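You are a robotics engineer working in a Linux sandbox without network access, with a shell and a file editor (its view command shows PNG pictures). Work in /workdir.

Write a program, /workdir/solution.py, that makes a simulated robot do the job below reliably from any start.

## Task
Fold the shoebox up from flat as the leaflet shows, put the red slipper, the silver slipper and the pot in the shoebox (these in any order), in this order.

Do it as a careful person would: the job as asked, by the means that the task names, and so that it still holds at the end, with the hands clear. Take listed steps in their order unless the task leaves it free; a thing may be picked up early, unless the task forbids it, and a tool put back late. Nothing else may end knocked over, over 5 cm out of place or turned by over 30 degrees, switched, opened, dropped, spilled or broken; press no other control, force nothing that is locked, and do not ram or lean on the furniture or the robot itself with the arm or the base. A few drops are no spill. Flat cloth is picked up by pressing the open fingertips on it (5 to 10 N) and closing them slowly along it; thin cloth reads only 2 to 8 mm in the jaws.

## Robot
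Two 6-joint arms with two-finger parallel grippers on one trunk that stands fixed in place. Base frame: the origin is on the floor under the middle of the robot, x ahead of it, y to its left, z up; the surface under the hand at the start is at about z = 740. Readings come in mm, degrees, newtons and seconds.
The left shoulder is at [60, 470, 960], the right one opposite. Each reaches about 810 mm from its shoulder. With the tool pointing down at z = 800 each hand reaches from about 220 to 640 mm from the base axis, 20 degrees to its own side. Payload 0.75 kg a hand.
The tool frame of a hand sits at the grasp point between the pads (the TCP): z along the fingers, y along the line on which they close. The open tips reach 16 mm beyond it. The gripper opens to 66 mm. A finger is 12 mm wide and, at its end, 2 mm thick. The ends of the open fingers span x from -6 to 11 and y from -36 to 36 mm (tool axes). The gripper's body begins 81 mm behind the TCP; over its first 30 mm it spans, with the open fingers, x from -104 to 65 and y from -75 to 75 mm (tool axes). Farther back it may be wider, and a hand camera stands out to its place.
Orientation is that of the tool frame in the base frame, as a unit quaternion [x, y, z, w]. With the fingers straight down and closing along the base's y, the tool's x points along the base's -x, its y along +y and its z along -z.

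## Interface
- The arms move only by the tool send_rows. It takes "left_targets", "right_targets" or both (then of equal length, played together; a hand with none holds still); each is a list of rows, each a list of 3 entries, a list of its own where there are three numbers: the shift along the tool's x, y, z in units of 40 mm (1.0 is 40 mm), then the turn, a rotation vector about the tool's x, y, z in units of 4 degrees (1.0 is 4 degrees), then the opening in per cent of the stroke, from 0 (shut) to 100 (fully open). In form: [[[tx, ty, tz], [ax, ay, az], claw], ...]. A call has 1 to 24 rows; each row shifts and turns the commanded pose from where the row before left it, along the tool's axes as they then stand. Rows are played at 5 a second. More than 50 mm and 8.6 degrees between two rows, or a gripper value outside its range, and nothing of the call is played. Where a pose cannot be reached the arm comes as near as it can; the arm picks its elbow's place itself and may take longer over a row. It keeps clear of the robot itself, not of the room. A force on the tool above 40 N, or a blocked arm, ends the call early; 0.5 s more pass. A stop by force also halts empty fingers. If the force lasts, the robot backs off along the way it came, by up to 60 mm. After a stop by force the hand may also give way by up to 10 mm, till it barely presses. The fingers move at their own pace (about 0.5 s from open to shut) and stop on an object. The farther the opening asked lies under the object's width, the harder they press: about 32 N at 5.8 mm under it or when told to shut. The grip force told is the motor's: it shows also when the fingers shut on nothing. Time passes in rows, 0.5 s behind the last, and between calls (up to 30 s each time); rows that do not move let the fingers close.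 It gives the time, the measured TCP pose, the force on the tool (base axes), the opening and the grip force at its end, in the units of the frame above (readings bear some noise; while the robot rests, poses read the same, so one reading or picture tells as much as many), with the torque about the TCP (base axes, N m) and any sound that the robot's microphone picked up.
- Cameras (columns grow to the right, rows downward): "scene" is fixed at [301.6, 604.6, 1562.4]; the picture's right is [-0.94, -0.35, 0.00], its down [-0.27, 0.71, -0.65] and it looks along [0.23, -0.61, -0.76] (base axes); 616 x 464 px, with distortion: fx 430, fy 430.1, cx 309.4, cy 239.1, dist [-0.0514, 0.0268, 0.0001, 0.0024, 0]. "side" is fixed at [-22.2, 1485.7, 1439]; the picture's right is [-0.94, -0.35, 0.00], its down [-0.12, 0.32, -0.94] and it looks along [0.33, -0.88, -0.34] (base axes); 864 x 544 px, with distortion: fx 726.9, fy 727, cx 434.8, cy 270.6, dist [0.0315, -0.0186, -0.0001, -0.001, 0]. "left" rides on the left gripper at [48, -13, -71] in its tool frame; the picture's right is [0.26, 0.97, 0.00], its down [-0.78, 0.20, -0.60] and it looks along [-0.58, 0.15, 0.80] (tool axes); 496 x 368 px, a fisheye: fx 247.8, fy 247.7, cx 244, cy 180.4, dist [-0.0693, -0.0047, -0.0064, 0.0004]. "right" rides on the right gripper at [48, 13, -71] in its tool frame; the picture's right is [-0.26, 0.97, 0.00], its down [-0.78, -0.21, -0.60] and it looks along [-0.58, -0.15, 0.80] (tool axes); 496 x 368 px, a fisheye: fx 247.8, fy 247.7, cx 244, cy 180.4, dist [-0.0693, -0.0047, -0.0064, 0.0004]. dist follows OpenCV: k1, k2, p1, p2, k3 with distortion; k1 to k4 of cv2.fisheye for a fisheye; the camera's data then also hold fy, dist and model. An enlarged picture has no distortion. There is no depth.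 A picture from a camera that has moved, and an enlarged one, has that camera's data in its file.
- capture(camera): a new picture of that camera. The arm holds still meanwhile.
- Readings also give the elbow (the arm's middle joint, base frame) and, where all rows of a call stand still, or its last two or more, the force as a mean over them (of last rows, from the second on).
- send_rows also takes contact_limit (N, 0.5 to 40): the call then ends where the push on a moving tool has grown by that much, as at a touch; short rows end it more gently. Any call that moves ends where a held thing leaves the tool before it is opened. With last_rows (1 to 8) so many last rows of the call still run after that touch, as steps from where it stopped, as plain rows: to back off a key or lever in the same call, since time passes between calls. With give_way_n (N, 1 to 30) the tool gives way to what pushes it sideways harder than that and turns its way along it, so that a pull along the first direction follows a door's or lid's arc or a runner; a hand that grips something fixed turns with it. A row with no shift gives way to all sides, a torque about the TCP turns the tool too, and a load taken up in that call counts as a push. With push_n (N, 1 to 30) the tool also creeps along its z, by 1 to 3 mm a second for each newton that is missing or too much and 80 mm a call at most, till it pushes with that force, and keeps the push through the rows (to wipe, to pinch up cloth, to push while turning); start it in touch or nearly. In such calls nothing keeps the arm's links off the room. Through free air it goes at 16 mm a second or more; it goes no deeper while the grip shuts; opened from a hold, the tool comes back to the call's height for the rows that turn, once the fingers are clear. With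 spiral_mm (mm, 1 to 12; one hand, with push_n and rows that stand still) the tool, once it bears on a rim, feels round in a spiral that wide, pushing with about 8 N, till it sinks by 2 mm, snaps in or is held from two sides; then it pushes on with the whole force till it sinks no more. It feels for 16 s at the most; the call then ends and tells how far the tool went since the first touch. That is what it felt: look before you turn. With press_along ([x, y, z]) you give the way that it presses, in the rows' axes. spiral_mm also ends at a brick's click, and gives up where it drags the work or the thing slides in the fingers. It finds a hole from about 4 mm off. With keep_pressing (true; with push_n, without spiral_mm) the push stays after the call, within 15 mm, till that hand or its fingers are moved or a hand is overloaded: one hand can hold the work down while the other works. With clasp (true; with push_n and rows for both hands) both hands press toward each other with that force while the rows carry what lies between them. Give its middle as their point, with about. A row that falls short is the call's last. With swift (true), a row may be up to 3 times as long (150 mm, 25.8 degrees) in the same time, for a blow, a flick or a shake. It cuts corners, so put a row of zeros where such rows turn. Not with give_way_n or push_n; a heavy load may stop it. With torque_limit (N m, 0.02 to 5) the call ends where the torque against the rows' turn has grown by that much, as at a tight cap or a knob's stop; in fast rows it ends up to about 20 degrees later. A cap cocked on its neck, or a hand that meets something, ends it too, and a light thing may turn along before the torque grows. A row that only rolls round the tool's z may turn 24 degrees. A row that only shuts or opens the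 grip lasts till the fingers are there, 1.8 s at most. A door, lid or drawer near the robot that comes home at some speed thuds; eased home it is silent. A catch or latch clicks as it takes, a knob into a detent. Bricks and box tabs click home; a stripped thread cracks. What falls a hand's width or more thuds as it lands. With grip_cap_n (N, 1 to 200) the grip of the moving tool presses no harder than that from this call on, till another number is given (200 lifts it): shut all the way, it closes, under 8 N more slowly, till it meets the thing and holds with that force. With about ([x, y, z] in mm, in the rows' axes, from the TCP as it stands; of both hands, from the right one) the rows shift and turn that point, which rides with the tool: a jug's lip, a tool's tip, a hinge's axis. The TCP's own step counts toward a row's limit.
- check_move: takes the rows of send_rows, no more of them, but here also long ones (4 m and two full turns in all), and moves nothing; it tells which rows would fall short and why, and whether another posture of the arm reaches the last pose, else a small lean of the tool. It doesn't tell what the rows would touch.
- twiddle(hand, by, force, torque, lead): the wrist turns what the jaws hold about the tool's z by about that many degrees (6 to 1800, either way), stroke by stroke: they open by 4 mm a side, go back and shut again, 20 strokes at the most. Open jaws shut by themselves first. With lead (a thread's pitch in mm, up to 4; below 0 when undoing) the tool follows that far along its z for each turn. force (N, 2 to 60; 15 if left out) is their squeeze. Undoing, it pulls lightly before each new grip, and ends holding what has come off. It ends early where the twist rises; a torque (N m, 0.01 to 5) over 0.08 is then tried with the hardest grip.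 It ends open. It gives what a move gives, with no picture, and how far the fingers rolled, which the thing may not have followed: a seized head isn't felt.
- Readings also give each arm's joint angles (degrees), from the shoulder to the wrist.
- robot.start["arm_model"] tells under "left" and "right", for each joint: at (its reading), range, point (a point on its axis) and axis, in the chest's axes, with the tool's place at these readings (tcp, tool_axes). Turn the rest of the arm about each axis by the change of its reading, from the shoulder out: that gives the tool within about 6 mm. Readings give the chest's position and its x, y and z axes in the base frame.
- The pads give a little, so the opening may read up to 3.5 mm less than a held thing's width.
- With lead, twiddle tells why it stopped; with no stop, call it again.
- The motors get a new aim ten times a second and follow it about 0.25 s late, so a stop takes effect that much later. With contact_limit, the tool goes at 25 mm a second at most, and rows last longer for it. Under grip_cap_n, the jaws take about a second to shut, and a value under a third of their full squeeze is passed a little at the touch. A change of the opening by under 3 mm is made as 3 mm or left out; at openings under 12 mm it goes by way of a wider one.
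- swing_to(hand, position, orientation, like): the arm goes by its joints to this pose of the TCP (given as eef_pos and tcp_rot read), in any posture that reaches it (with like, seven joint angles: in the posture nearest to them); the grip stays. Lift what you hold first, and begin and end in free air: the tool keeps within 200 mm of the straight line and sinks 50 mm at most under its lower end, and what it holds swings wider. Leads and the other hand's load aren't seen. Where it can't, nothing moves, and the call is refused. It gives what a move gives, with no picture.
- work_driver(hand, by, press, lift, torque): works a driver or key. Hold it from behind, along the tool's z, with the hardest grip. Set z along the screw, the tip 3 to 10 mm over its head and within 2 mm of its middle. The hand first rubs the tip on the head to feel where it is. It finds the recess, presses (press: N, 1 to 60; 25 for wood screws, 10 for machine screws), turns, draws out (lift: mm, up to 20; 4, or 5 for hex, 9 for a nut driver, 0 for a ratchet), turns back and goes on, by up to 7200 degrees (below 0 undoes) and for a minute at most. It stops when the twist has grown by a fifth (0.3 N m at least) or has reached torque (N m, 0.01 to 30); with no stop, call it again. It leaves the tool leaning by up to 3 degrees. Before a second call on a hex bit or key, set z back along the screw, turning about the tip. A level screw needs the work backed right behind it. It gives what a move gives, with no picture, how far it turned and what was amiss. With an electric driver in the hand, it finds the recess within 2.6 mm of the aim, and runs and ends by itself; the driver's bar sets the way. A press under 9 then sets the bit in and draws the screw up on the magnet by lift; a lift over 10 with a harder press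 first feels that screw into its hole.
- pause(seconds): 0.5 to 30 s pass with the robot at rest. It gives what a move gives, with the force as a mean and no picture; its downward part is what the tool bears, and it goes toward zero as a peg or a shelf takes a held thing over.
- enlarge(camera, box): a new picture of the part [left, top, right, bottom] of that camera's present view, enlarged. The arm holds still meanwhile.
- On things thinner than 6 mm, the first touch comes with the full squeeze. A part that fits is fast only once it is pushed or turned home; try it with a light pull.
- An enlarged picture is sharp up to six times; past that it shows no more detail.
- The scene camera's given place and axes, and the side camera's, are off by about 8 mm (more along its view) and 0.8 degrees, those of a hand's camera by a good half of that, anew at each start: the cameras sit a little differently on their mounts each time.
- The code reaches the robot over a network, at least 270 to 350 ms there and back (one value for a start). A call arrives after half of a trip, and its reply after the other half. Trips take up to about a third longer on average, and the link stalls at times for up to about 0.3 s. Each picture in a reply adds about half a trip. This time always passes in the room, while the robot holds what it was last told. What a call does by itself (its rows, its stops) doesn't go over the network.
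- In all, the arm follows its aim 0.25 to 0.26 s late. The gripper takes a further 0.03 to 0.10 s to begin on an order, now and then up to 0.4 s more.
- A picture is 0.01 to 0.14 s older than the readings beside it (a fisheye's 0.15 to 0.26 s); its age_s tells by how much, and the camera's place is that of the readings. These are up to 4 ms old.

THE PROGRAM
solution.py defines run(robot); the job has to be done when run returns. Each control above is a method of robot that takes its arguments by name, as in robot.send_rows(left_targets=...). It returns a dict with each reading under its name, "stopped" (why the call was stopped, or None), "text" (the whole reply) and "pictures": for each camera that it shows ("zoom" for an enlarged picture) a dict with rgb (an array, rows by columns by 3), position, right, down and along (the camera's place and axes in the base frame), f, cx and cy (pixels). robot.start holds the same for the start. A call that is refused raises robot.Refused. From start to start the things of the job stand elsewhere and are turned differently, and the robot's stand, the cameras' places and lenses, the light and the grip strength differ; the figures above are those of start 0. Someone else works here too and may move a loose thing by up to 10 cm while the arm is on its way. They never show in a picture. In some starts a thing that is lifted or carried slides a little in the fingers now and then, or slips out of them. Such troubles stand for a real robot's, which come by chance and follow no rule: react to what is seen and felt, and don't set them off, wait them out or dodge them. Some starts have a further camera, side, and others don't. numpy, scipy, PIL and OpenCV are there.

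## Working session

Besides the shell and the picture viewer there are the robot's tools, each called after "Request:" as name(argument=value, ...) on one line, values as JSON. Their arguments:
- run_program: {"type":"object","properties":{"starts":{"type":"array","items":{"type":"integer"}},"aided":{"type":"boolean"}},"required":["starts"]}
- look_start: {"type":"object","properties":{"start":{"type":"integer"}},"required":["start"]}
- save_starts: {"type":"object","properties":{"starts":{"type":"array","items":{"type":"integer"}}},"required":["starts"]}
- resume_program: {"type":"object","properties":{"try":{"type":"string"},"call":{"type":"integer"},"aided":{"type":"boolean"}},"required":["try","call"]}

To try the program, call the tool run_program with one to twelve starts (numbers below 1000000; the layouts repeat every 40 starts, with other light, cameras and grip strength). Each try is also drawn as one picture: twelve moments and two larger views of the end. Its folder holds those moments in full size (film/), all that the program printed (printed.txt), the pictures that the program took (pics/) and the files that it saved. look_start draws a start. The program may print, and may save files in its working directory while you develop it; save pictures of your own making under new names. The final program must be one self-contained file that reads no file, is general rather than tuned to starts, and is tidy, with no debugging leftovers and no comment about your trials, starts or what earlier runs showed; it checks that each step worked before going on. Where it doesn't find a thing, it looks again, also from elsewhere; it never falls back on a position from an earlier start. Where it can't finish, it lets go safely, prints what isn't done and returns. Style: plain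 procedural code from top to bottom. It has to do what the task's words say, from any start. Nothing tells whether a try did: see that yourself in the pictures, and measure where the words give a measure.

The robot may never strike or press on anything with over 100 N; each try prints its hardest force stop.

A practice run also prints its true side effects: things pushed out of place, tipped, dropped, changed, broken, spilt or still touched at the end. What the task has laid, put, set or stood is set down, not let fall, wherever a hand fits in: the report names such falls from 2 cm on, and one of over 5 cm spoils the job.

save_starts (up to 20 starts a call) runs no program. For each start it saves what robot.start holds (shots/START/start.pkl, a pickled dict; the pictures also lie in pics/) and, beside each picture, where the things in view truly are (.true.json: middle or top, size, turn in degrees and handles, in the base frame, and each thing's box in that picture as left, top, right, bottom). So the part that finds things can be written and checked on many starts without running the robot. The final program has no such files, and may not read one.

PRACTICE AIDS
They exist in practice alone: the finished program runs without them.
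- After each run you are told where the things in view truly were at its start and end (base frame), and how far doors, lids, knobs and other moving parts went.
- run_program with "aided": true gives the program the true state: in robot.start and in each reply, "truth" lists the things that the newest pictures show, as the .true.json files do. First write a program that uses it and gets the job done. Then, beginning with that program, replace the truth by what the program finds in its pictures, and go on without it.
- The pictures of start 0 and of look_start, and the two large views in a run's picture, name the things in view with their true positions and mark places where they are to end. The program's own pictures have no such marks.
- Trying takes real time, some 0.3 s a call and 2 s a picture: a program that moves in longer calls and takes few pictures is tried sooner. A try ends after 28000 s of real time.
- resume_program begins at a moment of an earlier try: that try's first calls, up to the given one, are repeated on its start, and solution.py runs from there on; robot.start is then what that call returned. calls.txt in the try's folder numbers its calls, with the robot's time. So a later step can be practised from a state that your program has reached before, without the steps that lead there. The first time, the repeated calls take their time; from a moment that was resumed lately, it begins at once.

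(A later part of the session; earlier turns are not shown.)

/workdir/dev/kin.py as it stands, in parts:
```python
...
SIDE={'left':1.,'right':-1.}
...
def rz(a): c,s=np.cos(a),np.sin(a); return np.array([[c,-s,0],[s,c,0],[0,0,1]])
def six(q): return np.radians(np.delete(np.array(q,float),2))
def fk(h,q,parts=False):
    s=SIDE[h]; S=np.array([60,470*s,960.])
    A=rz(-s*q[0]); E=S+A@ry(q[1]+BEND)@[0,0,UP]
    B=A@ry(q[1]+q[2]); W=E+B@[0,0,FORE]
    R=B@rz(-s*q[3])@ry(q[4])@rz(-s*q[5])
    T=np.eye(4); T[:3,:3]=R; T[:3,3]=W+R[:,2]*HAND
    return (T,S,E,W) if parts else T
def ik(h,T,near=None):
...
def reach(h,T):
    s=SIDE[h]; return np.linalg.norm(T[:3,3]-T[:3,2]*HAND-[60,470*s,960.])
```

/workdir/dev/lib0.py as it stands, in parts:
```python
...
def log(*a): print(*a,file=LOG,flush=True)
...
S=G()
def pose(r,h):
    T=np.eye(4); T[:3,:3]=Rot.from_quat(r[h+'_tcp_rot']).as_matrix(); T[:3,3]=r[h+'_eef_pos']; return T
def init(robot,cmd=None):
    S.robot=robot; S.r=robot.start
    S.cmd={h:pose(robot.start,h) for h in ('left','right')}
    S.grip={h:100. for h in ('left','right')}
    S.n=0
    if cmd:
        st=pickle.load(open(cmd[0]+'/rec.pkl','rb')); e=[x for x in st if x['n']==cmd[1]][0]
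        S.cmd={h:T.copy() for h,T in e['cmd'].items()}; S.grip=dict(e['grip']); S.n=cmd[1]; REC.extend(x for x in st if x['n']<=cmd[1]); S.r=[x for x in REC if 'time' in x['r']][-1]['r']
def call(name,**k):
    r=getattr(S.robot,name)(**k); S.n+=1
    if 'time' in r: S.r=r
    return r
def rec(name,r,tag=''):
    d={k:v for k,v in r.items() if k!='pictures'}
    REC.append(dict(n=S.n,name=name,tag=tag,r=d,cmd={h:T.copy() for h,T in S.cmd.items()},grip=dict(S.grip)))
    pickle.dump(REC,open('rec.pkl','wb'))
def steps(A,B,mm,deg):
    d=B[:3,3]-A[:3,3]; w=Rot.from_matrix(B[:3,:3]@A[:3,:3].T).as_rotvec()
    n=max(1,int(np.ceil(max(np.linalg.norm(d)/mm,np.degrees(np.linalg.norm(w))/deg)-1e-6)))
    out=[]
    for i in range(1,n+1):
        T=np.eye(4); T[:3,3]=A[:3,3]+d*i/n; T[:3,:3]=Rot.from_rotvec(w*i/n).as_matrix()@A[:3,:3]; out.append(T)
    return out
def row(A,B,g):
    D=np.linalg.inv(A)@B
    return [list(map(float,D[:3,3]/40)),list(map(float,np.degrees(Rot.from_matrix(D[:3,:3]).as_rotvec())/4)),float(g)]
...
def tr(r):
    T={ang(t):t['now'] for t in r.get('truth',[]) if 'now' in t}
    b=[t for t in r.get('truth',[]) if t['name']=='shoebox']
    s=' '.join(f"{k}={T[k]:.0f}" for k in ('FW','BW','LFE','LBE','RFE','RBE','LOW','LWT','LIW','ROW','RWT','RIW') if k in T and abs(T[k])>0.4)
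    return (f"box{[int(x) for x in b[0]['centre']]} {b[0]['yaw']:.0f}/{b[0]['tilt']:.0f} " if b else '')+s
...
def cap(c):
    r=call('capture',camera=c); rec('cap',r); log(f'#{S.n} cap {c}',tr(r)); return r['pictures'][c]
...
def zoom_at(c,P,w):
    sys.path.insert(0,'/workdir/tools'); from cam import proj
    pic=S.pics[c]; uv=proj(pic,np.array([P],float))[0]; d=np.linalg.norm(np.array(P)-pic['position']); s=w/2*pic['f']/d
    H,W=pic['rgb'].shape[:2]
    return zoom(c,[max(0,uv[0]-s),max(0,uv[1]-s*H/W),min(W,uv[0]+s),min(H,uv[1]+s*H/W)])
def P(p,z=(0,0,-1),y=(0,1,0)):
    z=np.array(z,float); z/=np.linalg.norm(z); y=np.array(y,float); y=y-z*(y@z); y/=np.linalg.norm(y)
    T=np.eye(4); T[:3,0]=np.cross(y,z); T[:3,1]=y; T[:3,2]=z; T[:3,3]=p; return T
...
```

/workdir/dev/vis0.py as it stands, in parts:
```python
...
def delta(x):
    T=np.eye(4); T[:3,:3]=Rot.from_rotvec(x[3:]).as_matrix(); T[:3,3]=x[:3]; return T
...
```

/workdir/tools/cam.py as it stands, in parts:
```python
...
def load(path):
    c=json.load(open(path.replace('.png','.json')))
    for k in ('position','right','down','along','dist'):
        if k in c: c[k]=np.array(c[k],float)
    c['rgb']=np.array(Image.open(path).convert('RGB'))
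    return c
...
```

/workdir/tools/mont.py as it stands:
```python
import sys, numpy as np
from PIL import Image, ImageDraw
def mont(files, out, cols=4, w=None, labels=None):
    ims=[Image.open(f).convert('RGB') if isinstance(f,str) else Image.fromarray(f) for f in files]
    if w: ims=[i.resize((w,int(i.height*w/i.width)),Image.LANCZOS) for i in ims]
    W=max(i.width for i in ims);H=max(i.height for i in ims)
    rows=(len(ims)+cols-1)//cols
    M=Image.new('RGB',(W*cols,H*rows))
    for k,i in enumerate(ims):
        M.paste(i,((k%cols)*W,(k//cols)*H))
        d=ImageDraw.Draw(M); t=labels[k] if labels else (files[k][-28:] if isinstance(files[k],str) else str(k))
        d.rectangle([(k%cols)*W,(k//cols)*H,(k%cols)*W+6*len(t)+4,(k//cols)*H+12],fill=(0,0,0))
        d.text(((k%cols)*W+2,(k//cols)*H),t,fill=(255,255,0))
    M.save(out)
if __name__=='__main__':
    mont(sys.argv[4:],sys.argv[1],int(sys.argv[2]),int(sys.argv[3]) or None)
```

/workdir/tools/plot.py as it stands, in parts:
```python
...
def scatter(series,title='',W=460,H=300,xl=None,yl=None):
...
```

```bash
cd /workdir && cat > dev/lib1.py <<'E'
from lib0 import *
from kin import *
from vis0 import delta
import sys; sys.path.insert(0,'/workdir/tools')
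CAL39={'left':np.array([0.06,-0.03,-0.15,-1.61,2.72,2.41, 3.18,-4.28,-1.32,-0.02,0.74,-0.1]),'right':np.array([-0.11,-0.19,0.31,-1.01,1.92,-0.32, 6.27,4.03,-0.37,-0.17,0.27,0.24])}
CAL39['left'][4]+=0.45; CAL39['left'][3]+=0.05
HS=('left','right')
def ftrue(h,q):
    x=S.cal[h]; C=np.eye(4); C[:3,3]=[400,0,740]
    return C@delta(np.r_[x[6:9],np.radians(x[9:12])])@np.linalg.inv(C)@fk(h,q+np.radians(x[:6]))
def itrue(h,T,near):
    x=S.cal[h]; C=np.eye(4); C[:3,3]=[400,0,740]
    return ik(h,np.linalg.inv(C@delta(np.r_[x[6:9],np.radians(x[9:12])])@np.linalg.inv(C))@T,near+np.radians(x[:6]))-np.radians(x[:6])
def qmeas(h): return ik(h,pose(S.r,h),six(S.r[h+'_joint angles']))*.5+six(S.r[h+'_joint angles'])*.5
def here(h): return ftrue(h,qmeas(h))
def lag(h,q,z):
    T,S_,E,W=fk(h,q,True); k=(np.hypot(*(W-S_)[:2])-310)/250
    hi=np.array([.13,1.0-.6*k,.5,.15,.05,.2]); lo=np.array([-.13,-.8-1.45*k,-.5,-.15,-.5,-.2])
    hi=np.radians(hi)+S.corr[h][1]; lo=np.radians(lo)+S.corr[h][0]
    return lo+(hi-lo)*(z+1)/2
def save():
    REC[-1]['st']=pickle.dumps({k:getattr(S,k) for k in ('cal','corr','z','qd','goal','cmd','grip')}); pickle.dump(REC,open('rec.pkl','wb'))
def start(robot,cal=None,resume=None):
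    init(robot,resume)
    if resume:
        e=[x for x in REC if 'st' in x][-1]
        for k,v in pickle.loads(e['st']).items(): setattr(S,k,v)
        from cam import load
        S.pics=pickle.load(open(resume[0]+'/pics.pkl','rb'))
    else:
        S.pics=robot.start['pictures']
        S.cal=cal or {h:np.zeros(12) for h in HS}; S.corr={h:np.zeros((2,6)) for h in HS}; S.z={h:np.zeros(6) for h in HS}; S.qd={}; S.goal={}
        for h in HS:
            T=P([300,380*SIDE[h],1000]); r=call('swing_to',hand=h,position=list(T[:3,3]),orientation=[0,1,0,0]); S.cmd[h]=T; rec('swing',r)
            S.qd[h]=qmeas(h); S.goal[h]=here(h)
        save()
    pickle.dump(S.pics,open('pics.pkl','wb'))
def box():
    t=[t for t in S.r['truth'] if t['name']=='shoebox'][0]; a=np.radians((t['yaw']+90+90)%180-90)
    B=np.eye(4); B[:3,:3]=rz(a); B[:3,3]=[t['centre'][0],t['centre'][1],740]; return B
def mv(left=None,right=None,gl=None,gr=None,mm=25,deg=6,tag='',hold=0,learn=False,quiet=False,**k):
    paths={}
    for h,w,g in (('left',left,gl),('right',right,gr)):
        if w is None and g is None: continue
        if g is not None: S.grip[h]=g
        if w is None: w=S.goal[h]
        if isinstance(w,np.ndarray) and w.ndim==2: w=[w]
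        p=[];A=S.goal[h]
        for B in w: p+=steps(A,B,mm,deg); A=B
        paths[h]=p; S.goal[h]=A
    n=max(map(len,paths.values()))+hold
    cmds={}
    for h,p in paths.items():
        p+=[p[-1]]*(n-len(p)); cmds[h]=[]
        for T in p:
            if reach(h,T)>612: log('FAR',h,reach(h,T))
            q=itrue(h,T,S.qd[h]); S.z[h]=np.clip(S.z[h]+(q-S.qd[h])/np.radians(.06),-1,1); S.qd[h]=q
            cmds[h].append(fk(h,q+lag(h,q,S.z[h])))
    out={h:[] for h in cmds}; last=dict(S.cmd)
    for i in range(n):
        m=max(len(steps(last[h],cmds[h][i],45,8)) for h in cmds)
        for h in cmds:
            A,B=last[h],cmds[h][i]; d=B[:3,3]-A[:3,3]; w=Rot.from_matrix(B[:3,:3]@A[:3,:3].T).as_rotvec()
            for j in range(1,m+1):
                T=np.eye(4); T[:3,3]=A[:3,3]+d*j/m; T[:3,:3]=Rot.from_rotvec(w*j/m).as_matrix()@A[:3,:3]; out[h].append(T)
            last[h]=B
    n=len(next(iter(out.values())))
    for i in range(0,n,24):
        a={}
        for h,p in out.items():
            rows=[]
            for B in p[i:i+24]: rows.append(row(S.cmd[h],B,S.grip[h])); S.cmd[h]=B
            a[h+'_targets']=rows
        r=call('send_rows',**a,**k); rec('rows',r,tag)
        if r['stopped']:
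            for h in out: S.cmd[h]=pose(r,h); S.qd[h]=qmeas(h); S.goal[h]=here(h)
            break
    s=f"#{S.n} {tag}"
    for h in out:
        M=here(h); e=M[:3,3]-S.goal[h][:3,3]
        s+=f" {h[0].upper()}err{e} F{np.array(r.get(h+'_mean force',r[h+'_force'])).round(0)} o{r[h+'_opening']:.0f}"
        if learn:
            d=S.qd[h]-qmeas(h)
            for j in range(6):
                if abs(S.z[h][j])>.99: S.corr[h][int(S.z[h][j]>0),j]+=.6*np.clip(d[j],-.01,.01)
    if not quiet or r['stopped']: log(s,tr(r),'STOP '+str(r['stopped']) if r['stopped'] else '')
    save(); return r
def settle(*hs,tol=1.2,n=3):
    for i in range(n):
        bad=[h for h in hs if np.linalg.norm(here(h)[:3,3]-S.goal[h][:3,3])>tol]
        if not bad: break
        for h in bad: S.qd[h]=qmeas(h)
        mv(**{h:S.goal[h] for h in bad},learn=True,tag='settle',quiet=True)
    log(f'#{S.n} settled',*[here(h)[:3,3]-S.goal[h][:3,3] for h in hs])
def tipP(B,p,z,y,finger=0,open_=66):
    """tool pose whose fingertip (finger=+1/-1 side of tool y, 0 middle) is at p; all in box axes"""
    T=P([0,0,0],z,y); T[:3,3]=np.array(p,float)-T[:3,:3]@[0,finger*open_/2,16]; return B@T
def tip(h,B,finger=0):
    return (np.linalg.inv(B)@here(h)@[0,finger*S.r[h+'_opening']/2,16,1])[:3]
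def sd(a): return np.sin(np.radians(a))
def cd(a): return np.cos(np.radians(a))
E
cat > solution.py <<'E'
import sys,time; sys.path.insert(0,'/workdir/dev')
from lib1 import *
def run(robot):
    start(robot,CAL39); B=box()
    c=S.pics['side']['position']; p=np.array([400,60,880.]); d=p-c; d/=np.linalg.norm(d)
    z=np.array([0,0,-1.]); z-=d*(z@d)
    for y in (np.cross(z,d),-d):
        T=P(p,z,y)
        if T[0,0]>0: T=P(p,z,-y)
        mv(left=T,learn=True); settle('left'); zoom_at('side',p+[0,0,50],260); zoom_at('side',p+[0,0,0],140); REC[-1]['T']=here('left')
    L=lambda h:tipP(B,[-20,70,h],[0,-sd(30),-cd(30)],[0,1,0])
    mv(left=L(25),gl=0,learn=True); settle('left'); mv(left=L(-8),mm=6,tag='pin')
    R=lambda u,h,t=35:tipP(B,[u,-40,h],[sd(t),0,-cd(t)],[-1,0,0],1)
    log(np.degrees(ik('right',R(-143,0))))
    mv(right=R(-143,90),learn=True); mv(right=R(-143,15),learn=True); settle('right'); cap('right')
    mv(right=R(-143,-4),mm=4,tag='touch'); log(tip('right',B,1))
    for u in range(-140,-118,3):
        mv(right=R(u,-4),mm=3,tag=f'u{u}'); log('     ',tip('right',B,1))
    cap('right'); zoom_at('side',(B@[-133,-40,10,1])[:3],200)
    for hh in range(0,30,4):
        mv(right=R(-120+hh*hh/114,hh),mm=3,tag=f'h{hh}'); log('     ',tip('right',B,1))
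    cap('right'); zoom_at('side',(B@[-133,-40,10,1])[:3],200)
E
cat > tools/last.sh <<'E'
#!/bin/bash
cd /workdir; d=$(ls -d runs/* | tail -1); echo $d; tail -n ${1:-200} $d/log.txt
E
chmod +x tools/last.sh
```

```text
(no output)
```

Request:
run_program(starts=[39], aided=true)

```text
start 39: the program ran to its end; ended at 61 s after 46 calls; force stops 0; side effects: shoebox is still touched; picture: runs/007_start39/film.png
truly, at the start (base frame, mm): shoebox middle [411.0, -17.0, 741.0], turned -91.0 degrees; red slipper middle [403.0, 336.0, 758.0], turned -56.0 degrees; shoebox inside top [415.0, -17.0, 742.0], turned -91.0 degrees; silver slipper middle [327.0, -298.0, 758.0], turned 14.0 degrees; pot middle [534.0, -286.0, 759.0], turned -86.0 degrees; shoebox left front ear middle [311.0, 123.0, 741.0], turned to 0.0 degrees (shut 90.0, open 0.0); shoebox right front ear middle [305.0, -152.0, 741.0], turned to 0.0 degrees (shut 90.0, open 0.0); shoebox right outer wall middle [408.0, -152.0, 741.0], turned to 0.0 degrees (shut 90.0, open 0.0); shoebox right wall top middle [407.0, -182.0, 741.0], turned to 0.0 degrees (shut 90.0, open 0.0); shoebox front wall middle [307.0, -15.0, 741.0], turned to 0.0 degrees (shut 90.0, open 0.0); shoebox right inner wall middle [407.0, -213.0, 741.0], turned to 0.0 degrees (shut 90.0, open 0.0); shoebox left outer wall middle [414.0, 117.0, 741.0], turned to 0.0 degrees (shut 90.0, open 0.0); shoebox left wall top middle [415.0, 148.0, 741.0], turned to 0.0 degrees (shut 90.0, open 0.0); shoebox left inner wall middle [416.0, 178.0, 741.0], turned to 0.0 degrees (shut 90.0, open 0.0); shoebox right back ear middle [511.0, -157.0, 741.0], turned to 0.0 degrees (shut 90.0, open 0.0); shoebox left back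 ear middle [517.0, 118.0, 741.0], turned to 0.0 degrees (shut 90.0, open 0.0)
truly, at the end (base frame, mm): shoebox middle [416.0, -22.0, 741.0], turned -91.0 degrees; red slipper middle [403.0, 336.0, 758.0], turned -56.0 degrees; shoebox inside top [420.0, -22.0, 742.0], turned -91.0 degrees; silver slipper middle [327.0, -298.0, 758.0], turned 14.0 degrees; pot middle [534.0, -286.0, 759.0], turned -86.0 degrees; shoebox left outer wall middle [419.0, 112.0, 741.0], turned to 0.0 degrees (shut 90.0, open 0.0); shoebox left wall top middle [420.0, 143.0, 741.0], turned to -0.0 degrees (shut 90.0, open 0.0); shoebox left front ear middle [316.0, 118.0, 741.0], turned to 0.0 degrees (shut 90.0, open 0.0); shoebox front wall middle [311.0, -20.0, 741.0], turned to 0.1 degrees (shut 90.0, open 0.0); shoebox left inner wall middle [420.0, 173.0, 741.0], turned to -0.0 degrees (shut 90.0, open 0.0); shoebox left back ear middle [522.0, 113.0, 741.0], turned to 0.0 degrees (shut 90.0, open 0.0); shoebox back wall middle [520.0, -25.0, 741.0], turned to 0.0 degrees (shut 90.0, open 0.0); shoebox right front ear middle [310.0, -158.0, 741.0], turned to -0.0 degrees (shut 90.0, open 0.0); shoebox right outer wall middle [413.0, -157.0, 741.0], turned to 0.0 degrees (shut 90.0, open 0.0); shoebox right wall top middle [412.0, -187.0, 741.0], turned to -0.0 degrees (shut 90.0, open 0.0); shoebox right inner wall middle [411.0, -218.0, 741.0], turned to -0.0 degrees (shut 90.0, open 0.0)
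truly, parts that move: shoebox left front ear turns from 90 (shut) to 0 (open) degrees: 0 at the start, 0 to 0 on the way, 0 at the end; shoebox right front ear turns from 90 (shut) to 0 (open) degrees: 0 at the start, 0 to 0 on the way, -0 at the end; shoebox right outer wall turns from 90 (shut) to 0 (open) degrees: 0 at the start, 0 to 0.1 on the way, 0 at the end; shoebox right wall top turns from 90 (shut) to 0 (open) degrees: 0 at the start, 0 to 0 on the way, -0 at the end; shoebox front wall turns from 90 (shut) to 0 (open) degrees: 0 at the start, 0 to 0.1 on the way, 0.1 at the end; shoebox right inner wall turns from 90 (shut) to 0 (open) degrees: 0 at the start, 0 to 0 on the way, -0 at the end; shoebox left outer wall turns from 90 (shut) to 0 (open) degrees: 0 at the start, 0 to 0 on the way, 0 at the end; shoebox left wall top turns from 90 (shut) to 0 (open) degrees: 0 at the start, 0 to 0 on the way, -0 at the end
```

```bash
cd /workdir && tools/last.sh; d=$(ls -d runs/* | tail -1); python3 tools/mont.py view/m.png 3 640 $(ls $d/pics/*.png | tail -n +5)
```

```text
runs/007_start39
#3  Lerr[-0.4  0.3 -9.5] F[-7. 13. -0.] o66 box[411, -17, 741] -91/0  
#6 settled [-0.5 -0.1 -1.4]
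#7 zoom side box[411, -17, 741] -91/0 
#8 zoom side box[411, -17, 741] -91/0 
#9  Lerr[-0.6  0.6  2.3] F[ 3. -5. -2.] o66 box[411, -17, 741] -91/0  
#12 settled [-0.3  0.1  2.2]
#13 zoom side box[411, -17, 741] -91/0 
#14 zoom side box[411, -17, 741] -91/0 
#15  Lerr[-1.3  3.5 -6. ] F[ 2. -3.  2.] o0 box[411, -17, 741] -91/0  
#18 settled [-0.1 -0.5 -0.6]
#19 pin Lerr[ 2.3 -4.   9.2] F[-8.  6. 12.] o0 box[413, -20, 741] -91/0  
[ 75.2  38.1 100.2 -51.5  45.4  24.7]
#20  Rerr[-1.7 -2.1 -9. ] F[-3. -7.  2.] o66 box[414, -21, 741] -91/0  
#21  Rerr[-1.8 -2.9 32.4] F[0. 2. 3.] o66 box[415, -21, 741] -91/0  
#24 settled [-0.4  0.9 30.5]
#25 cap right box[415, -21, 741] -91/0 
#26 touch Rerr[-0.3  1.1 49.3] F[-1. -3.  2.] o66 box[415, -21, 741] -91/0  
[-143.5  -39.1   45.4]
#27 u-140 Rerr[-1.2 -0.3 49. ] F[-2. -5.  2.] o66 box[415, -22, 741] -91/0  
      [-141.3  -41.6   45.1]
#28 u-137 Rerr[-1.3 -1.5 48.6] F[-1. -5.  3.] o66 box[415, -22, 741] -91/0  
      [-138.4  -42.9   44.8]
#29 u-134 Rerr[-1.  -2.8 47.4] F[-2. -5.  2.] o66 box[415, -22, 741] -91/0  
      [-135.1  -44.2   43.5]
#30 u-131 Rerr[-1.2 -1.7 47.9] F[-2. -8.  3.] o66 box[415, -22, 741] -91/0  
      [-132.3  -43.2   44. ]
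#31 u-128 Rerr[-0.5 -2.9 47.6] F[-3. -7.  3.] o66 box[415, -22, 741] -91/0  
      [-128.6  -44.3   43.8]
#32 u-125 Rerr[-0.8 -2.5 47.7] F[-3. -6.  2.] o66 box[415, -22, 741] -91/0  
      [-125.9  -43.9   43.9]
#33 u-122 Rerr[-1.3 -2.4 48.2] F[-3. -8.  3.] o66 box[415, -22, 741] -91/0  
      [-123.4  -43.9   44.4]
#34 u-119 Rerr[-0.6 -2.1 48.4] F[-2. -6.  3.] o66 box[415, -22, 741] -91/0  
      [-119.8  -43.6   44.6]
#35 cap right box[416, -22, 741] -91/0 
#36 zoom side box[416, -22, 741] -91/0 
#37 h0 Rerr[-0.7 -6.8 52.9] F[ 3.  4. -5.] o66 box[416, -22, 741] -91/0  
      [-120.8  -47.9   53.1]
#38 h4 Rerr[-1.4 -7.1 52.9] F[ 2.  4. -5.] o66 box[416, -22, 741] -91/0  
      [-121.4  -48.1   57.1]
#39 h8 Rerr[-1.8 -6.6 53.4] F[ 2.  6. -5.] o66 box[416, -22, 741] -91/0  
      [-121.3  -47.6   61.6]
#40 h12 Rerr[-2.2 -8.  51.4] F[-1. -1. -6.] o66 box[416, -22, 741] -91/0  
      [-121.1  -49.4   63.6]
#41 h16 Rerr[-1.2 -5.4 53.9] F[ 1.  3. -5.] o66 box[416, -22, 741] -91/0  
      [-119.1  -46.5   70. ]
#42 h20 Rerr[ 0.  -1.7 55.4] F[-0. -1. -5.] o66 box[416, -22, 741] -91/0  
      [-116.5  -42.3   75.6]
#43 h24 Rerr[-1.  -1.3 55.2] F[ 0.  0. -5.] o66 box[416, -22, 741] -91/0  
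      [-116.   -42.1   79.3]
#44 h28 Rerr[ 0.3 -0.7 55. ] F[-1.  0. -5.] o66 box[416, -22, 741] -91/0  
      [-112.9  -41.4   83.2]
#45 cap right box[416, -22, 741] -91/0 
#46 zoom side box[416, -22, 741] -91/0 
```

View /workdir/view/m.png

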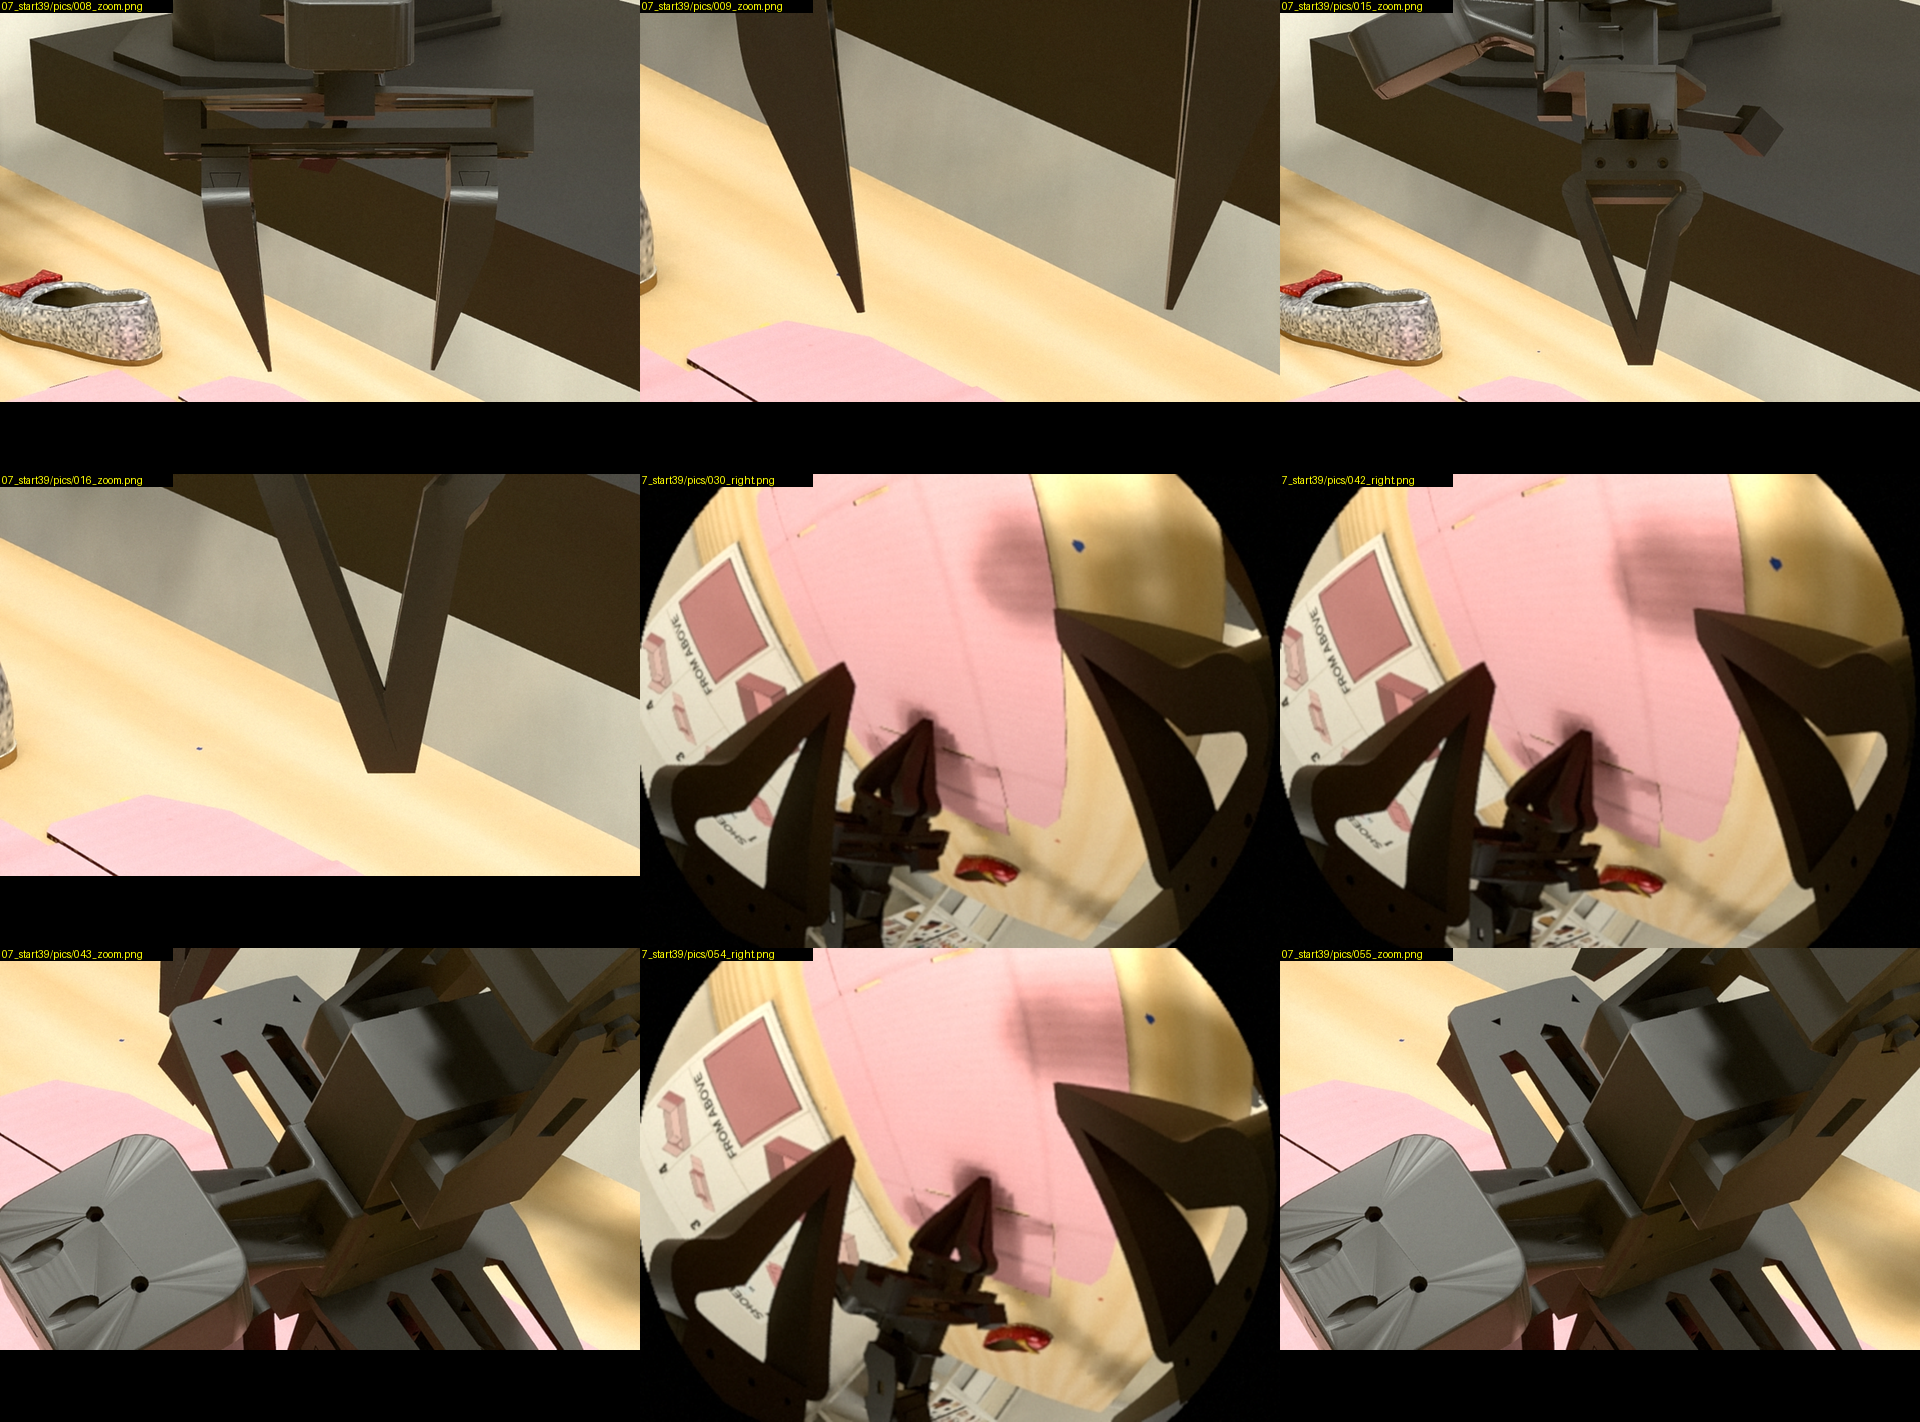

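```bash
cd /workdir && python3 - <<'E'
import pickle
R=pickle.load(open('runs/007_start39/rec.pkl','rb'))
for e in R:
    if e['n'] in (20,21,26,): print(e['n'],[l for l in e['r']['text'].split('\n') if not l.startswith(('left_','chest','right_mom','right_f'))])
E
```

```text
20 ['time: 33.2', 'right_eef_pos: [272.5, -53.3, 849.8]', 'right_tcp_rot: [-0.669, 0.685, -0.198, 0.21]', 'right_opening: 65.9', 'right_joint angles: [76.2, 27.1, 0.0, 100.5, -43.0, 51.6, 14.8]', 'right_elbow: [105.2, -286.0, 1199.8]', "right joints allow a turn about the tool's z of: [160.0, -190.0]"]
21 ['time: 34.4', 'right_eef_pos: [272.3, -54.1, 816.2]', 'right_tcp_rot: [-0.67, 0.684, -0.198, 0.211]', 'right_opening: 65.9', 'right_joint angles: [76.2, 31.0, 0.0, 101.8, -46.2, 47.8, 19.6]', 'right_elbow: [108.9, -269.9, 1185.8]', "right hand out of reach, approached as far as the arm can: row 2 (row 2: the arm would meet the robot's body; short by 15.0 mm and 0.0 degrees)", "right joints allow a turn about the tool's z of: [150.0, 0.0]"]
26 ['time: 39.3', 'right_eef_pos: [273.9, -50.3, 814.2]', 'right_tcp_rot: [-0.669, 0.685, -0.193, 0.216]', 'right_opening: 65.9', 'right_joint angles: [76.1, 31.6, 0.0, 101.2, -46.5, 47.2, 19.9]', 'right_elbow: [110.0, -267.9, 1184.1]', "right hand out of reach, approached as far as the arm can: row 1 (row 1: the arm would meet the robot's body; short by 6.0 mm and 0.0 degrees)", "right joints allow a turn about the tool's z of: [0.0, 0.0]"]
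```

```bash
cd /workdir && cat >> dev/kin.py <<'E'
def jac(h,q,p=(0,0,0)):
    T=fk(h,q); J=np.zeros((6,6)); a=T@np.r_[p,1]
    for j in range(6):
        U=fk(h,q+np.eye(6)[j]*1e-5); J[:3,j]=((U@np.r_[p,1])-a)[:3]/1e-5/1000; J[3:,j]=Rot.from_matrix(U[:3,:3]@T[:3,:3].T).as_rotvec()/1e-5
    return J
E
python3 - <<'E'
import sys,pickle; sys.path[:0]=['/workdir/dev','/workdir/tools']
from kin import *; from plot import *; from mont import mont
np.set_printoptions(precision=2,suppress=True,linewidth=200)
D=[]
for d,hs,mx in (('005_start39',['right'],38),('006_start39',['left','right'],999),('006_start19',['left','right'],999),('007_start39',['left'],999)):
  R=pickle.load(open(f'/workdir/runs/{d}/rec.pkl','rb')); rows=[]
  for h in hs:
    for e in R:
        r=e['r']
        if 'time' not in r or e['n']>mx or e['n']<3: continue
        q=six(r[h+'_joint angles']); qc=ik(h,e['cmd'][h],q)
        tau=-jac(h,q).T@np.r_[r.get(h+'_mean force',r[h+'_force']),r[h+'_moment']]
        rows.append(np.r_[np.degrees(qc-q),tau])
  D.append(np.array(rows))
mont([scatter([(a[:,j],a[:,6+j]) for a in D],f'j{j} tau vs lag') for j in range(6)],'/workdir/view/m.png',3)
A=np.concatenate(D)
for j in range(6): print(j,np.polyfit(np.radians(A[:,j]),A[:,6+j],1))
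E
```

```text
0 [13.8  -0.06]
1 [59.66  0.27]
2 [143.85   0.42]
3 [ 0.97 -0.01]
4 [13.67  0.09]
5 [-0.57 -0.  ]
```

View /workdir/view/m.png

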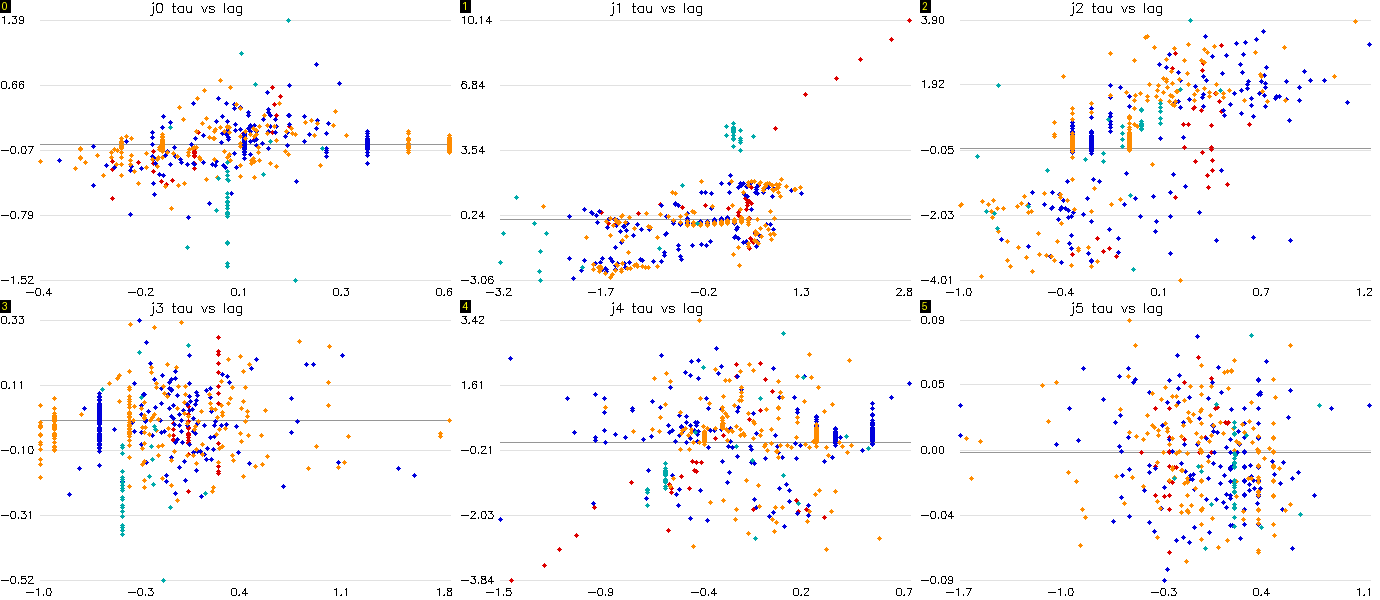

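```bash
cd /workdir && python3 - <<'E'
s=open('dev/lib1.py').read()
s=s.replace("        if r['stopped']:\n            for h in out:","        far=[l for l in r['text'].split('\\n') if 'out of reach' in l]\n        if far: log(far)\n        if r['stopped'] or far:\n            for h in out:")
open('dev/lib1.py','w').write(s)
E
cat > solution.py <<'E'
import sys,time; sys.path.insert(0,'/workdir/dev')
from lib1 import *
def run(robot):
    start(robot,CAL39); B=box()
    for x in (100,140,170,200,230,260):
      for name,y in (('y=v',[0,1,0]),('y=u',[-1,0,0])):
        A=P([x,-150,1050],[0,0,-1],y); rows=[row(S.cmd['right'],A,100),row(A,sh(A,[0,0,-300]),100)]
        log(x,name,call('check_move',right_targets=rows)['text'][:150])
    R=lambda h:tipP(B,[20,-50,h],[0,sd(10),-cd(10)],[0,1,0])
    mv(right=R(60),gr=0); mv(right=R(15),learn=True); settle('right'); mv(right=R(-6),mm=6,tag='pin')
    L=lambda v,h,t=35:tipP(B,[100,v,h],[0,-sd(t),-cd(t)],[0,1,0],1)
    mv(left=L(184,90),learn=True); mv(left=L(184,15),learn=True); settle('left'); cap('left')
    mv(left=L(184,-4),mm=4,tag='touch'); log(tip('left',B,1))
    for v in range(180,158,-3):
        mv(left=L(v,-4),mm=3,tag=f'v{v}'); log('     ',tip('left',B,1))
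    cap('left'); zoom_at('side',(B@[100,174,10,1])[:3],150)
    for hh in range(0,30,4):
        mv(left=L(160-hh*hh/140,hh),mm=3,tag=f'h{hh}'); log('     ',tip('left',B,1))
    cap('left'); zoom_at('side',(B@[100,174,10,1])[:3],150)
E
```

```text
(no output)
```

Request:
run_program(starts=[39], aided=true)

```text
start 39: the program ran to its end; ended at 51 s after 47 calls; force stops 0; side effects: shoebox is still touched; picture: runs/008_start39/film.png
truly, at the start (base frame, mm): shoebox middle [411.0, -17.0, 741.0], turned -91.0 degrees; red slipper middle [403.0, 336.0, 758.0], turned -56.0 degrees; shoebox inside top [415.0, -17.0, 742.0], turned -91.0 degrees; silver slipper middle [327.0, -298.0, 758.0], turned 14.0 degrees; pot middle [534.0, -286.0, 759.0], turned -86.0 degrees; shoebox left front ear middle [311.0, 123.0, 741.0], turned to 0.0 degrees (shut 90.0, open 0.0); shoebox right front ear middle [305.0, -152.0, 741.0], turned to 0.0 degrees (shut 90.0, open 0.0); shoebox right outer wall middle [408.0, -152.0, 741.0], turned to 0.0 degrees (shut 90.0, open 0.0); shoebox right wall top middle [407.0, -182.0, 741.0], turned to 0.0 degrees (shut 90.0, open 0.0); shoebox front wall middle [307.0, -15.0, 741.0], turned to 0.0 degrees (shut 90.0, open 0.0); shoebox right inner wall middle [407.0, -213.0, 741.0], turned to 0.0 degrees (shut 90.0, open 0.0); shoebox left outer wall middle [414.0, 117.0, 741.0], turned to 0.0 degrees (shut 90.0, open 0.0); shoebox left wall top middle [415.0, 148.0, 741.0], turned to 0.0 degrees (shut 90.0, open 0.0); shoebox left inner wall middle [416.0, 178.0, 741.0], turned to 0.0 degrees (shut 90.0, open 0.0); shoebox right back ear middle [511.0, -157.0, 741.0], turned to 0.0 degrees (shut 90.0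, open 0.0); shoebox left back ear middle [517.0, 118.0, 741.0], turned to 0.0 degrees (shut 90.0, open 0.0)
truly, at the end (base frame, mm): shoebox middle [419.0, -14.0, 741.0], turned -94.0 degrees; red slipper middle [403.0, 336.0, 758.0], turned -56.0 degrees; shoebox inside top [423.0, -14.0, 742.0], turned -94.0 degrees; silver slipper middle [327.0, -298.0, 758.0], turned 14.0 degrees; pot middle [534.0, -286.0, 759.0], turned -86.0 degrees; shoebox left back ear middle [532.0, 116.0, 741.0], turned to 0.4 degrees (shut 90.0, open 0.0); shoebox right outer wall middle [409.0, -148.0, 741.0], turned to 0.1 degrees (shut 90.0, open 0.0); shoebox back wall middle [523.0, -22.0, 741.0], turned to 0.2 degrees (shut 90.0, open 0.0); shoebox left outer wall middle [429.0, 120.0, 741.0], turned to 0.1 degrees (shut 90.0, open 0.0); shoebox left wall top middle [431.0, 151.0, 741.0], turned to -0.0 degrees (shut 90.0, open 0.0); shoebox right wall top middle [406.0, -179.0, 741.0], turned to -0.0 degrees (shut 90.0, open 0.0); shoebox left inner wall middle [433.0, 181.0, 741.0], turned to -0.0 degrees (shut 90.0, open 0.0); shoebox right back ear middle [511.0, -159.0, 741.0], turned to 0.0 degrees (shut 90.0, open 0.0); shoebox front wall middle [314.0, -6.0, 741.0], turned to 0.2 degrees (shut 90.0, open 0.0); shoebox right inner wall middle [404.0, -209.0, 741.0], turned to -0.0 degrees (shut 90.0, open 0.0); shoebox right front ear middle [306.0, -144.0, 741.0], turned to 0.0 degrees (shut 90.0, open 0.0)
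truly, parts that move: shoebox left front ear turns from 90 (shut) to 0 (open) degrees: 0 at the start, 0 to 0.2 on the way, 0.2 at the end; shoebox right front ear turns from 90 (shut) to 0 (open) degrees: 0 at the start, 0 to 0 on the way, 0 at the end; shoebox right outer wall turns from 90 (shut) to 0 (open) degrees: 0 at the start, 0 to 0.1 on the way, 0.1 at the end; shoebox right wall top turns from 90 (shut) to 0 (open) degrees: 0 at the start, 0 to 0 on the way, -0 at the end; shoebox front wall turns from 90 (shut) to 0 (open) degrees: 0 at the start, 0 to 0.2 on the way, 0.2 at the end; shoebox right inner wall turns from 90 (shut) to 0 (open) degrees: 0 at the start, 0 to 0 on the way, -0 at the end; shoebox left outer wall turns from 90 (shut) to 0 (open) degrees: 0 at the start, 0 to 0.2 on the way, 0.1 at the end; shoebox left wall top turns from 90 (shut) to 0 (open) degrees: 0 at the start, 0 to 0 on the way, -0 at the end
```

```bash
cd /workdir && tools/last.sh; d=$(ls -d runs/* | tail -1); python3 tools/mont.py view/m.png 3 500 $(ls $d/pics/*.png | tail -n +5)
```

```text
runs/008_start39
100 y=v right hand would fall short: row 2 (row 2: the arm would meet the robot's body; short by 104.0 mm and 0.0 degrees; no clear posture reaches the last p
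100 y=u right hand would fall short: row 2 (row 2: the arm would meet the robot's body; short by 101.0 mm and 0.0 degrees; no clear posture reaches the last p
140 y=v right hand would fall short: row 2 (row 2: the arm would meet the robot's body; short by 104.0 mm and 0.0 degrees; no clear posture reaches the last p
140 y=u right hand would fall short: row 2 (row 2: the arm would meet the robot's body; short by 101.0 mm and 0.0 degrees; no clear posture reaches the last p
170 y=v right hand would fall short: row 2 (row 2: the arm would meet the robot's body; short by 104.0 mm and 0.0 degrees; no clear posture reaches the last p
170 y=u right hand would fall short: row 2 (row 2: the arm would meet the robot's body; short by 101.0 mm and 0.0 degrees; no clear posture reaches the last p
200 y=v right hand would fall short: row 2 (row 2: the arm would meet the robot's body; short by 45.0 mm and 0.0 degrees; no clear posture reaches the last po
200 y=u right hand would fall short: row 2 (row 2: the arm would meet the robot's body; short by 101.0 mm and 0.0 degrees; no clear posture reaches the last p
230 y=v right hand would fall short: row 2 (row 2: the arm would meet the robot's body; short by 18.0 mm and 0.0 degrees; no clear posture reaches the last po
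230 y=u right hand would fall short: row 2 (row 2: the arm would meet the robot's body; short by 61.0 mm and 0.0 degrees; no clear posture reaches the last po
260 y=v every row is in reach
260 y=u every row is in reach
#15  Rerr[-2.3 -3.8 -9.2] F[-7. -8.  0.] o0 box[411, -17, 741] -91/0  
#16  Rerr[-3.9 -3.2 -8.6] F[1. 1. 2.] o0 box[411, -17, 741] -91/0  
#19 settled [-0.4 -0.2 -1.6]
#20 pin Rerr[2.1 2.7 7.8] F[ -7. -10.  16.] o0 box[413, -15, 741] -91/0  
#21  Lerr[ -4.2   2.7 -10.9] F[-9.  4.  1.] o66 box[414, -14, 741] -91/0  
#22  Lerr[-5.3  0.7 -7.8] F[ 3. -1.  3.] o66 box[414, -13, 741] -91/0  
#25 settled [ 0.3 -0.5 -0.1]
#26 cap left box[414, -13, 741] -91/0 
#27 touch Lerr[-0.3 -1.2  3.3] F[-10.   6.  11.] o66 box[414, -13, 741] -91/0  
[ 99.3 182.6  -0.7]
#28 v180 Lerr[2.1 1.5 3.4] F[-12.   9.  11.] o66 box[414, -13, 741] -91/0  
      [101.7 181.4  -0.6]
#29 v177 Lerr[2.8 3.6 3.1] F[-12.   9.  10.] o66 box[414, -13, 741] -91/0  
      [102.5 180.5  -0.9]
#30 v174 Lerr[4.5 4.8 3.3] F[-8.  8.  8.] o66 box[414, -13, 741] -91/0  
      [104.3 178.8  -0.6]
#31 v171 Lerr[6.2 7.5 3.4] F[-8. 11.  8.] o66 box[415, -13, 741] -91/0  
      [106.  178.7  -0.6]
#32 v168 Lerr[8.5 9.5 3.3] F[-7. 12.  8.] o66 box[415, -13, 741] -92/0  
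      [108.3 177.7  -0.6]
#33 v165 Lerr[ 9.8 12.   3.4] F[-8. 12.  9.] o66 box[416, -13, 741] -92/0  
      [109.6 177.3  -0.5]
#34 v162 Lerr[10.1 13.4  2.9] F[-7. 13. 10.] o66 box[417, -13, 741] -93/0  
      [109.9 175.7  -1. ]
#35 v159 Lerr[10.9 14.   3.1] F[-8. 13.  9.] o66 box[418, -14, 741] -94/0  
      [110.8 173.4  -0.7]
#36 cap left box[418, -14, 741] -94/0 
#37 zoom side box[418, -14, 741] -94/0 
#38 h0 Lerr[ 7.1 12.5 -0.5] F[10.  2. -2.] o66 box[418, -14, 741] -94/0  
      [106.7 173.1  -0.2]
#39 h4 Lerr[ 5.2 12.6 -4.4] F[10.  2. -4.] o66 box[418, -14, 741] -94/0  
      [104.6 173.1  -0.1]
#40 h8 Lerr[ 3.9 12.7 -5.6] F[11.  1. -6.] o66 box[418, -14, 741] -94/0 LBE=3 
      [103.3 172.9   2.7]
#41 h12 Lerr[ 3.5 13.1 -6.5] F[ 4.  6. -4.] o66 box[419, -14, 741] -94/0 LBE=4 
      [102.7 172.7   5.9]
#42 h16 Lerr[-0.8  0.8 -1.3] F[-1. -0. -4.] o66 box[419, -14, 741] -94/0  
      [ 99.2 159.1  14.8]
#43 h20 Lerr[-0.4  0.4 -1.7] F[-2.  1. -4.] o66 box[419, -14, 741] -94/0  
      [ 99.5 157.5  18.3]
#44 h24 Lerr[-0.3  0.4 -1.5] F[-2.  1. -4.] o66 box[419, -14, 741] -94/0  
      [ 99.6 156.3  22.5]
#45 h28 Lerr[-0.4  0.4 -1.6] F[-2.  1. -5.] o66 box[419, -14, 741] -94/0  
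      [ 99.4 154.9  26.5]
#46 cap left box[419, -14, 741] -94/0 
#47 zoom side box[419, -14, 741] -94/0 
```

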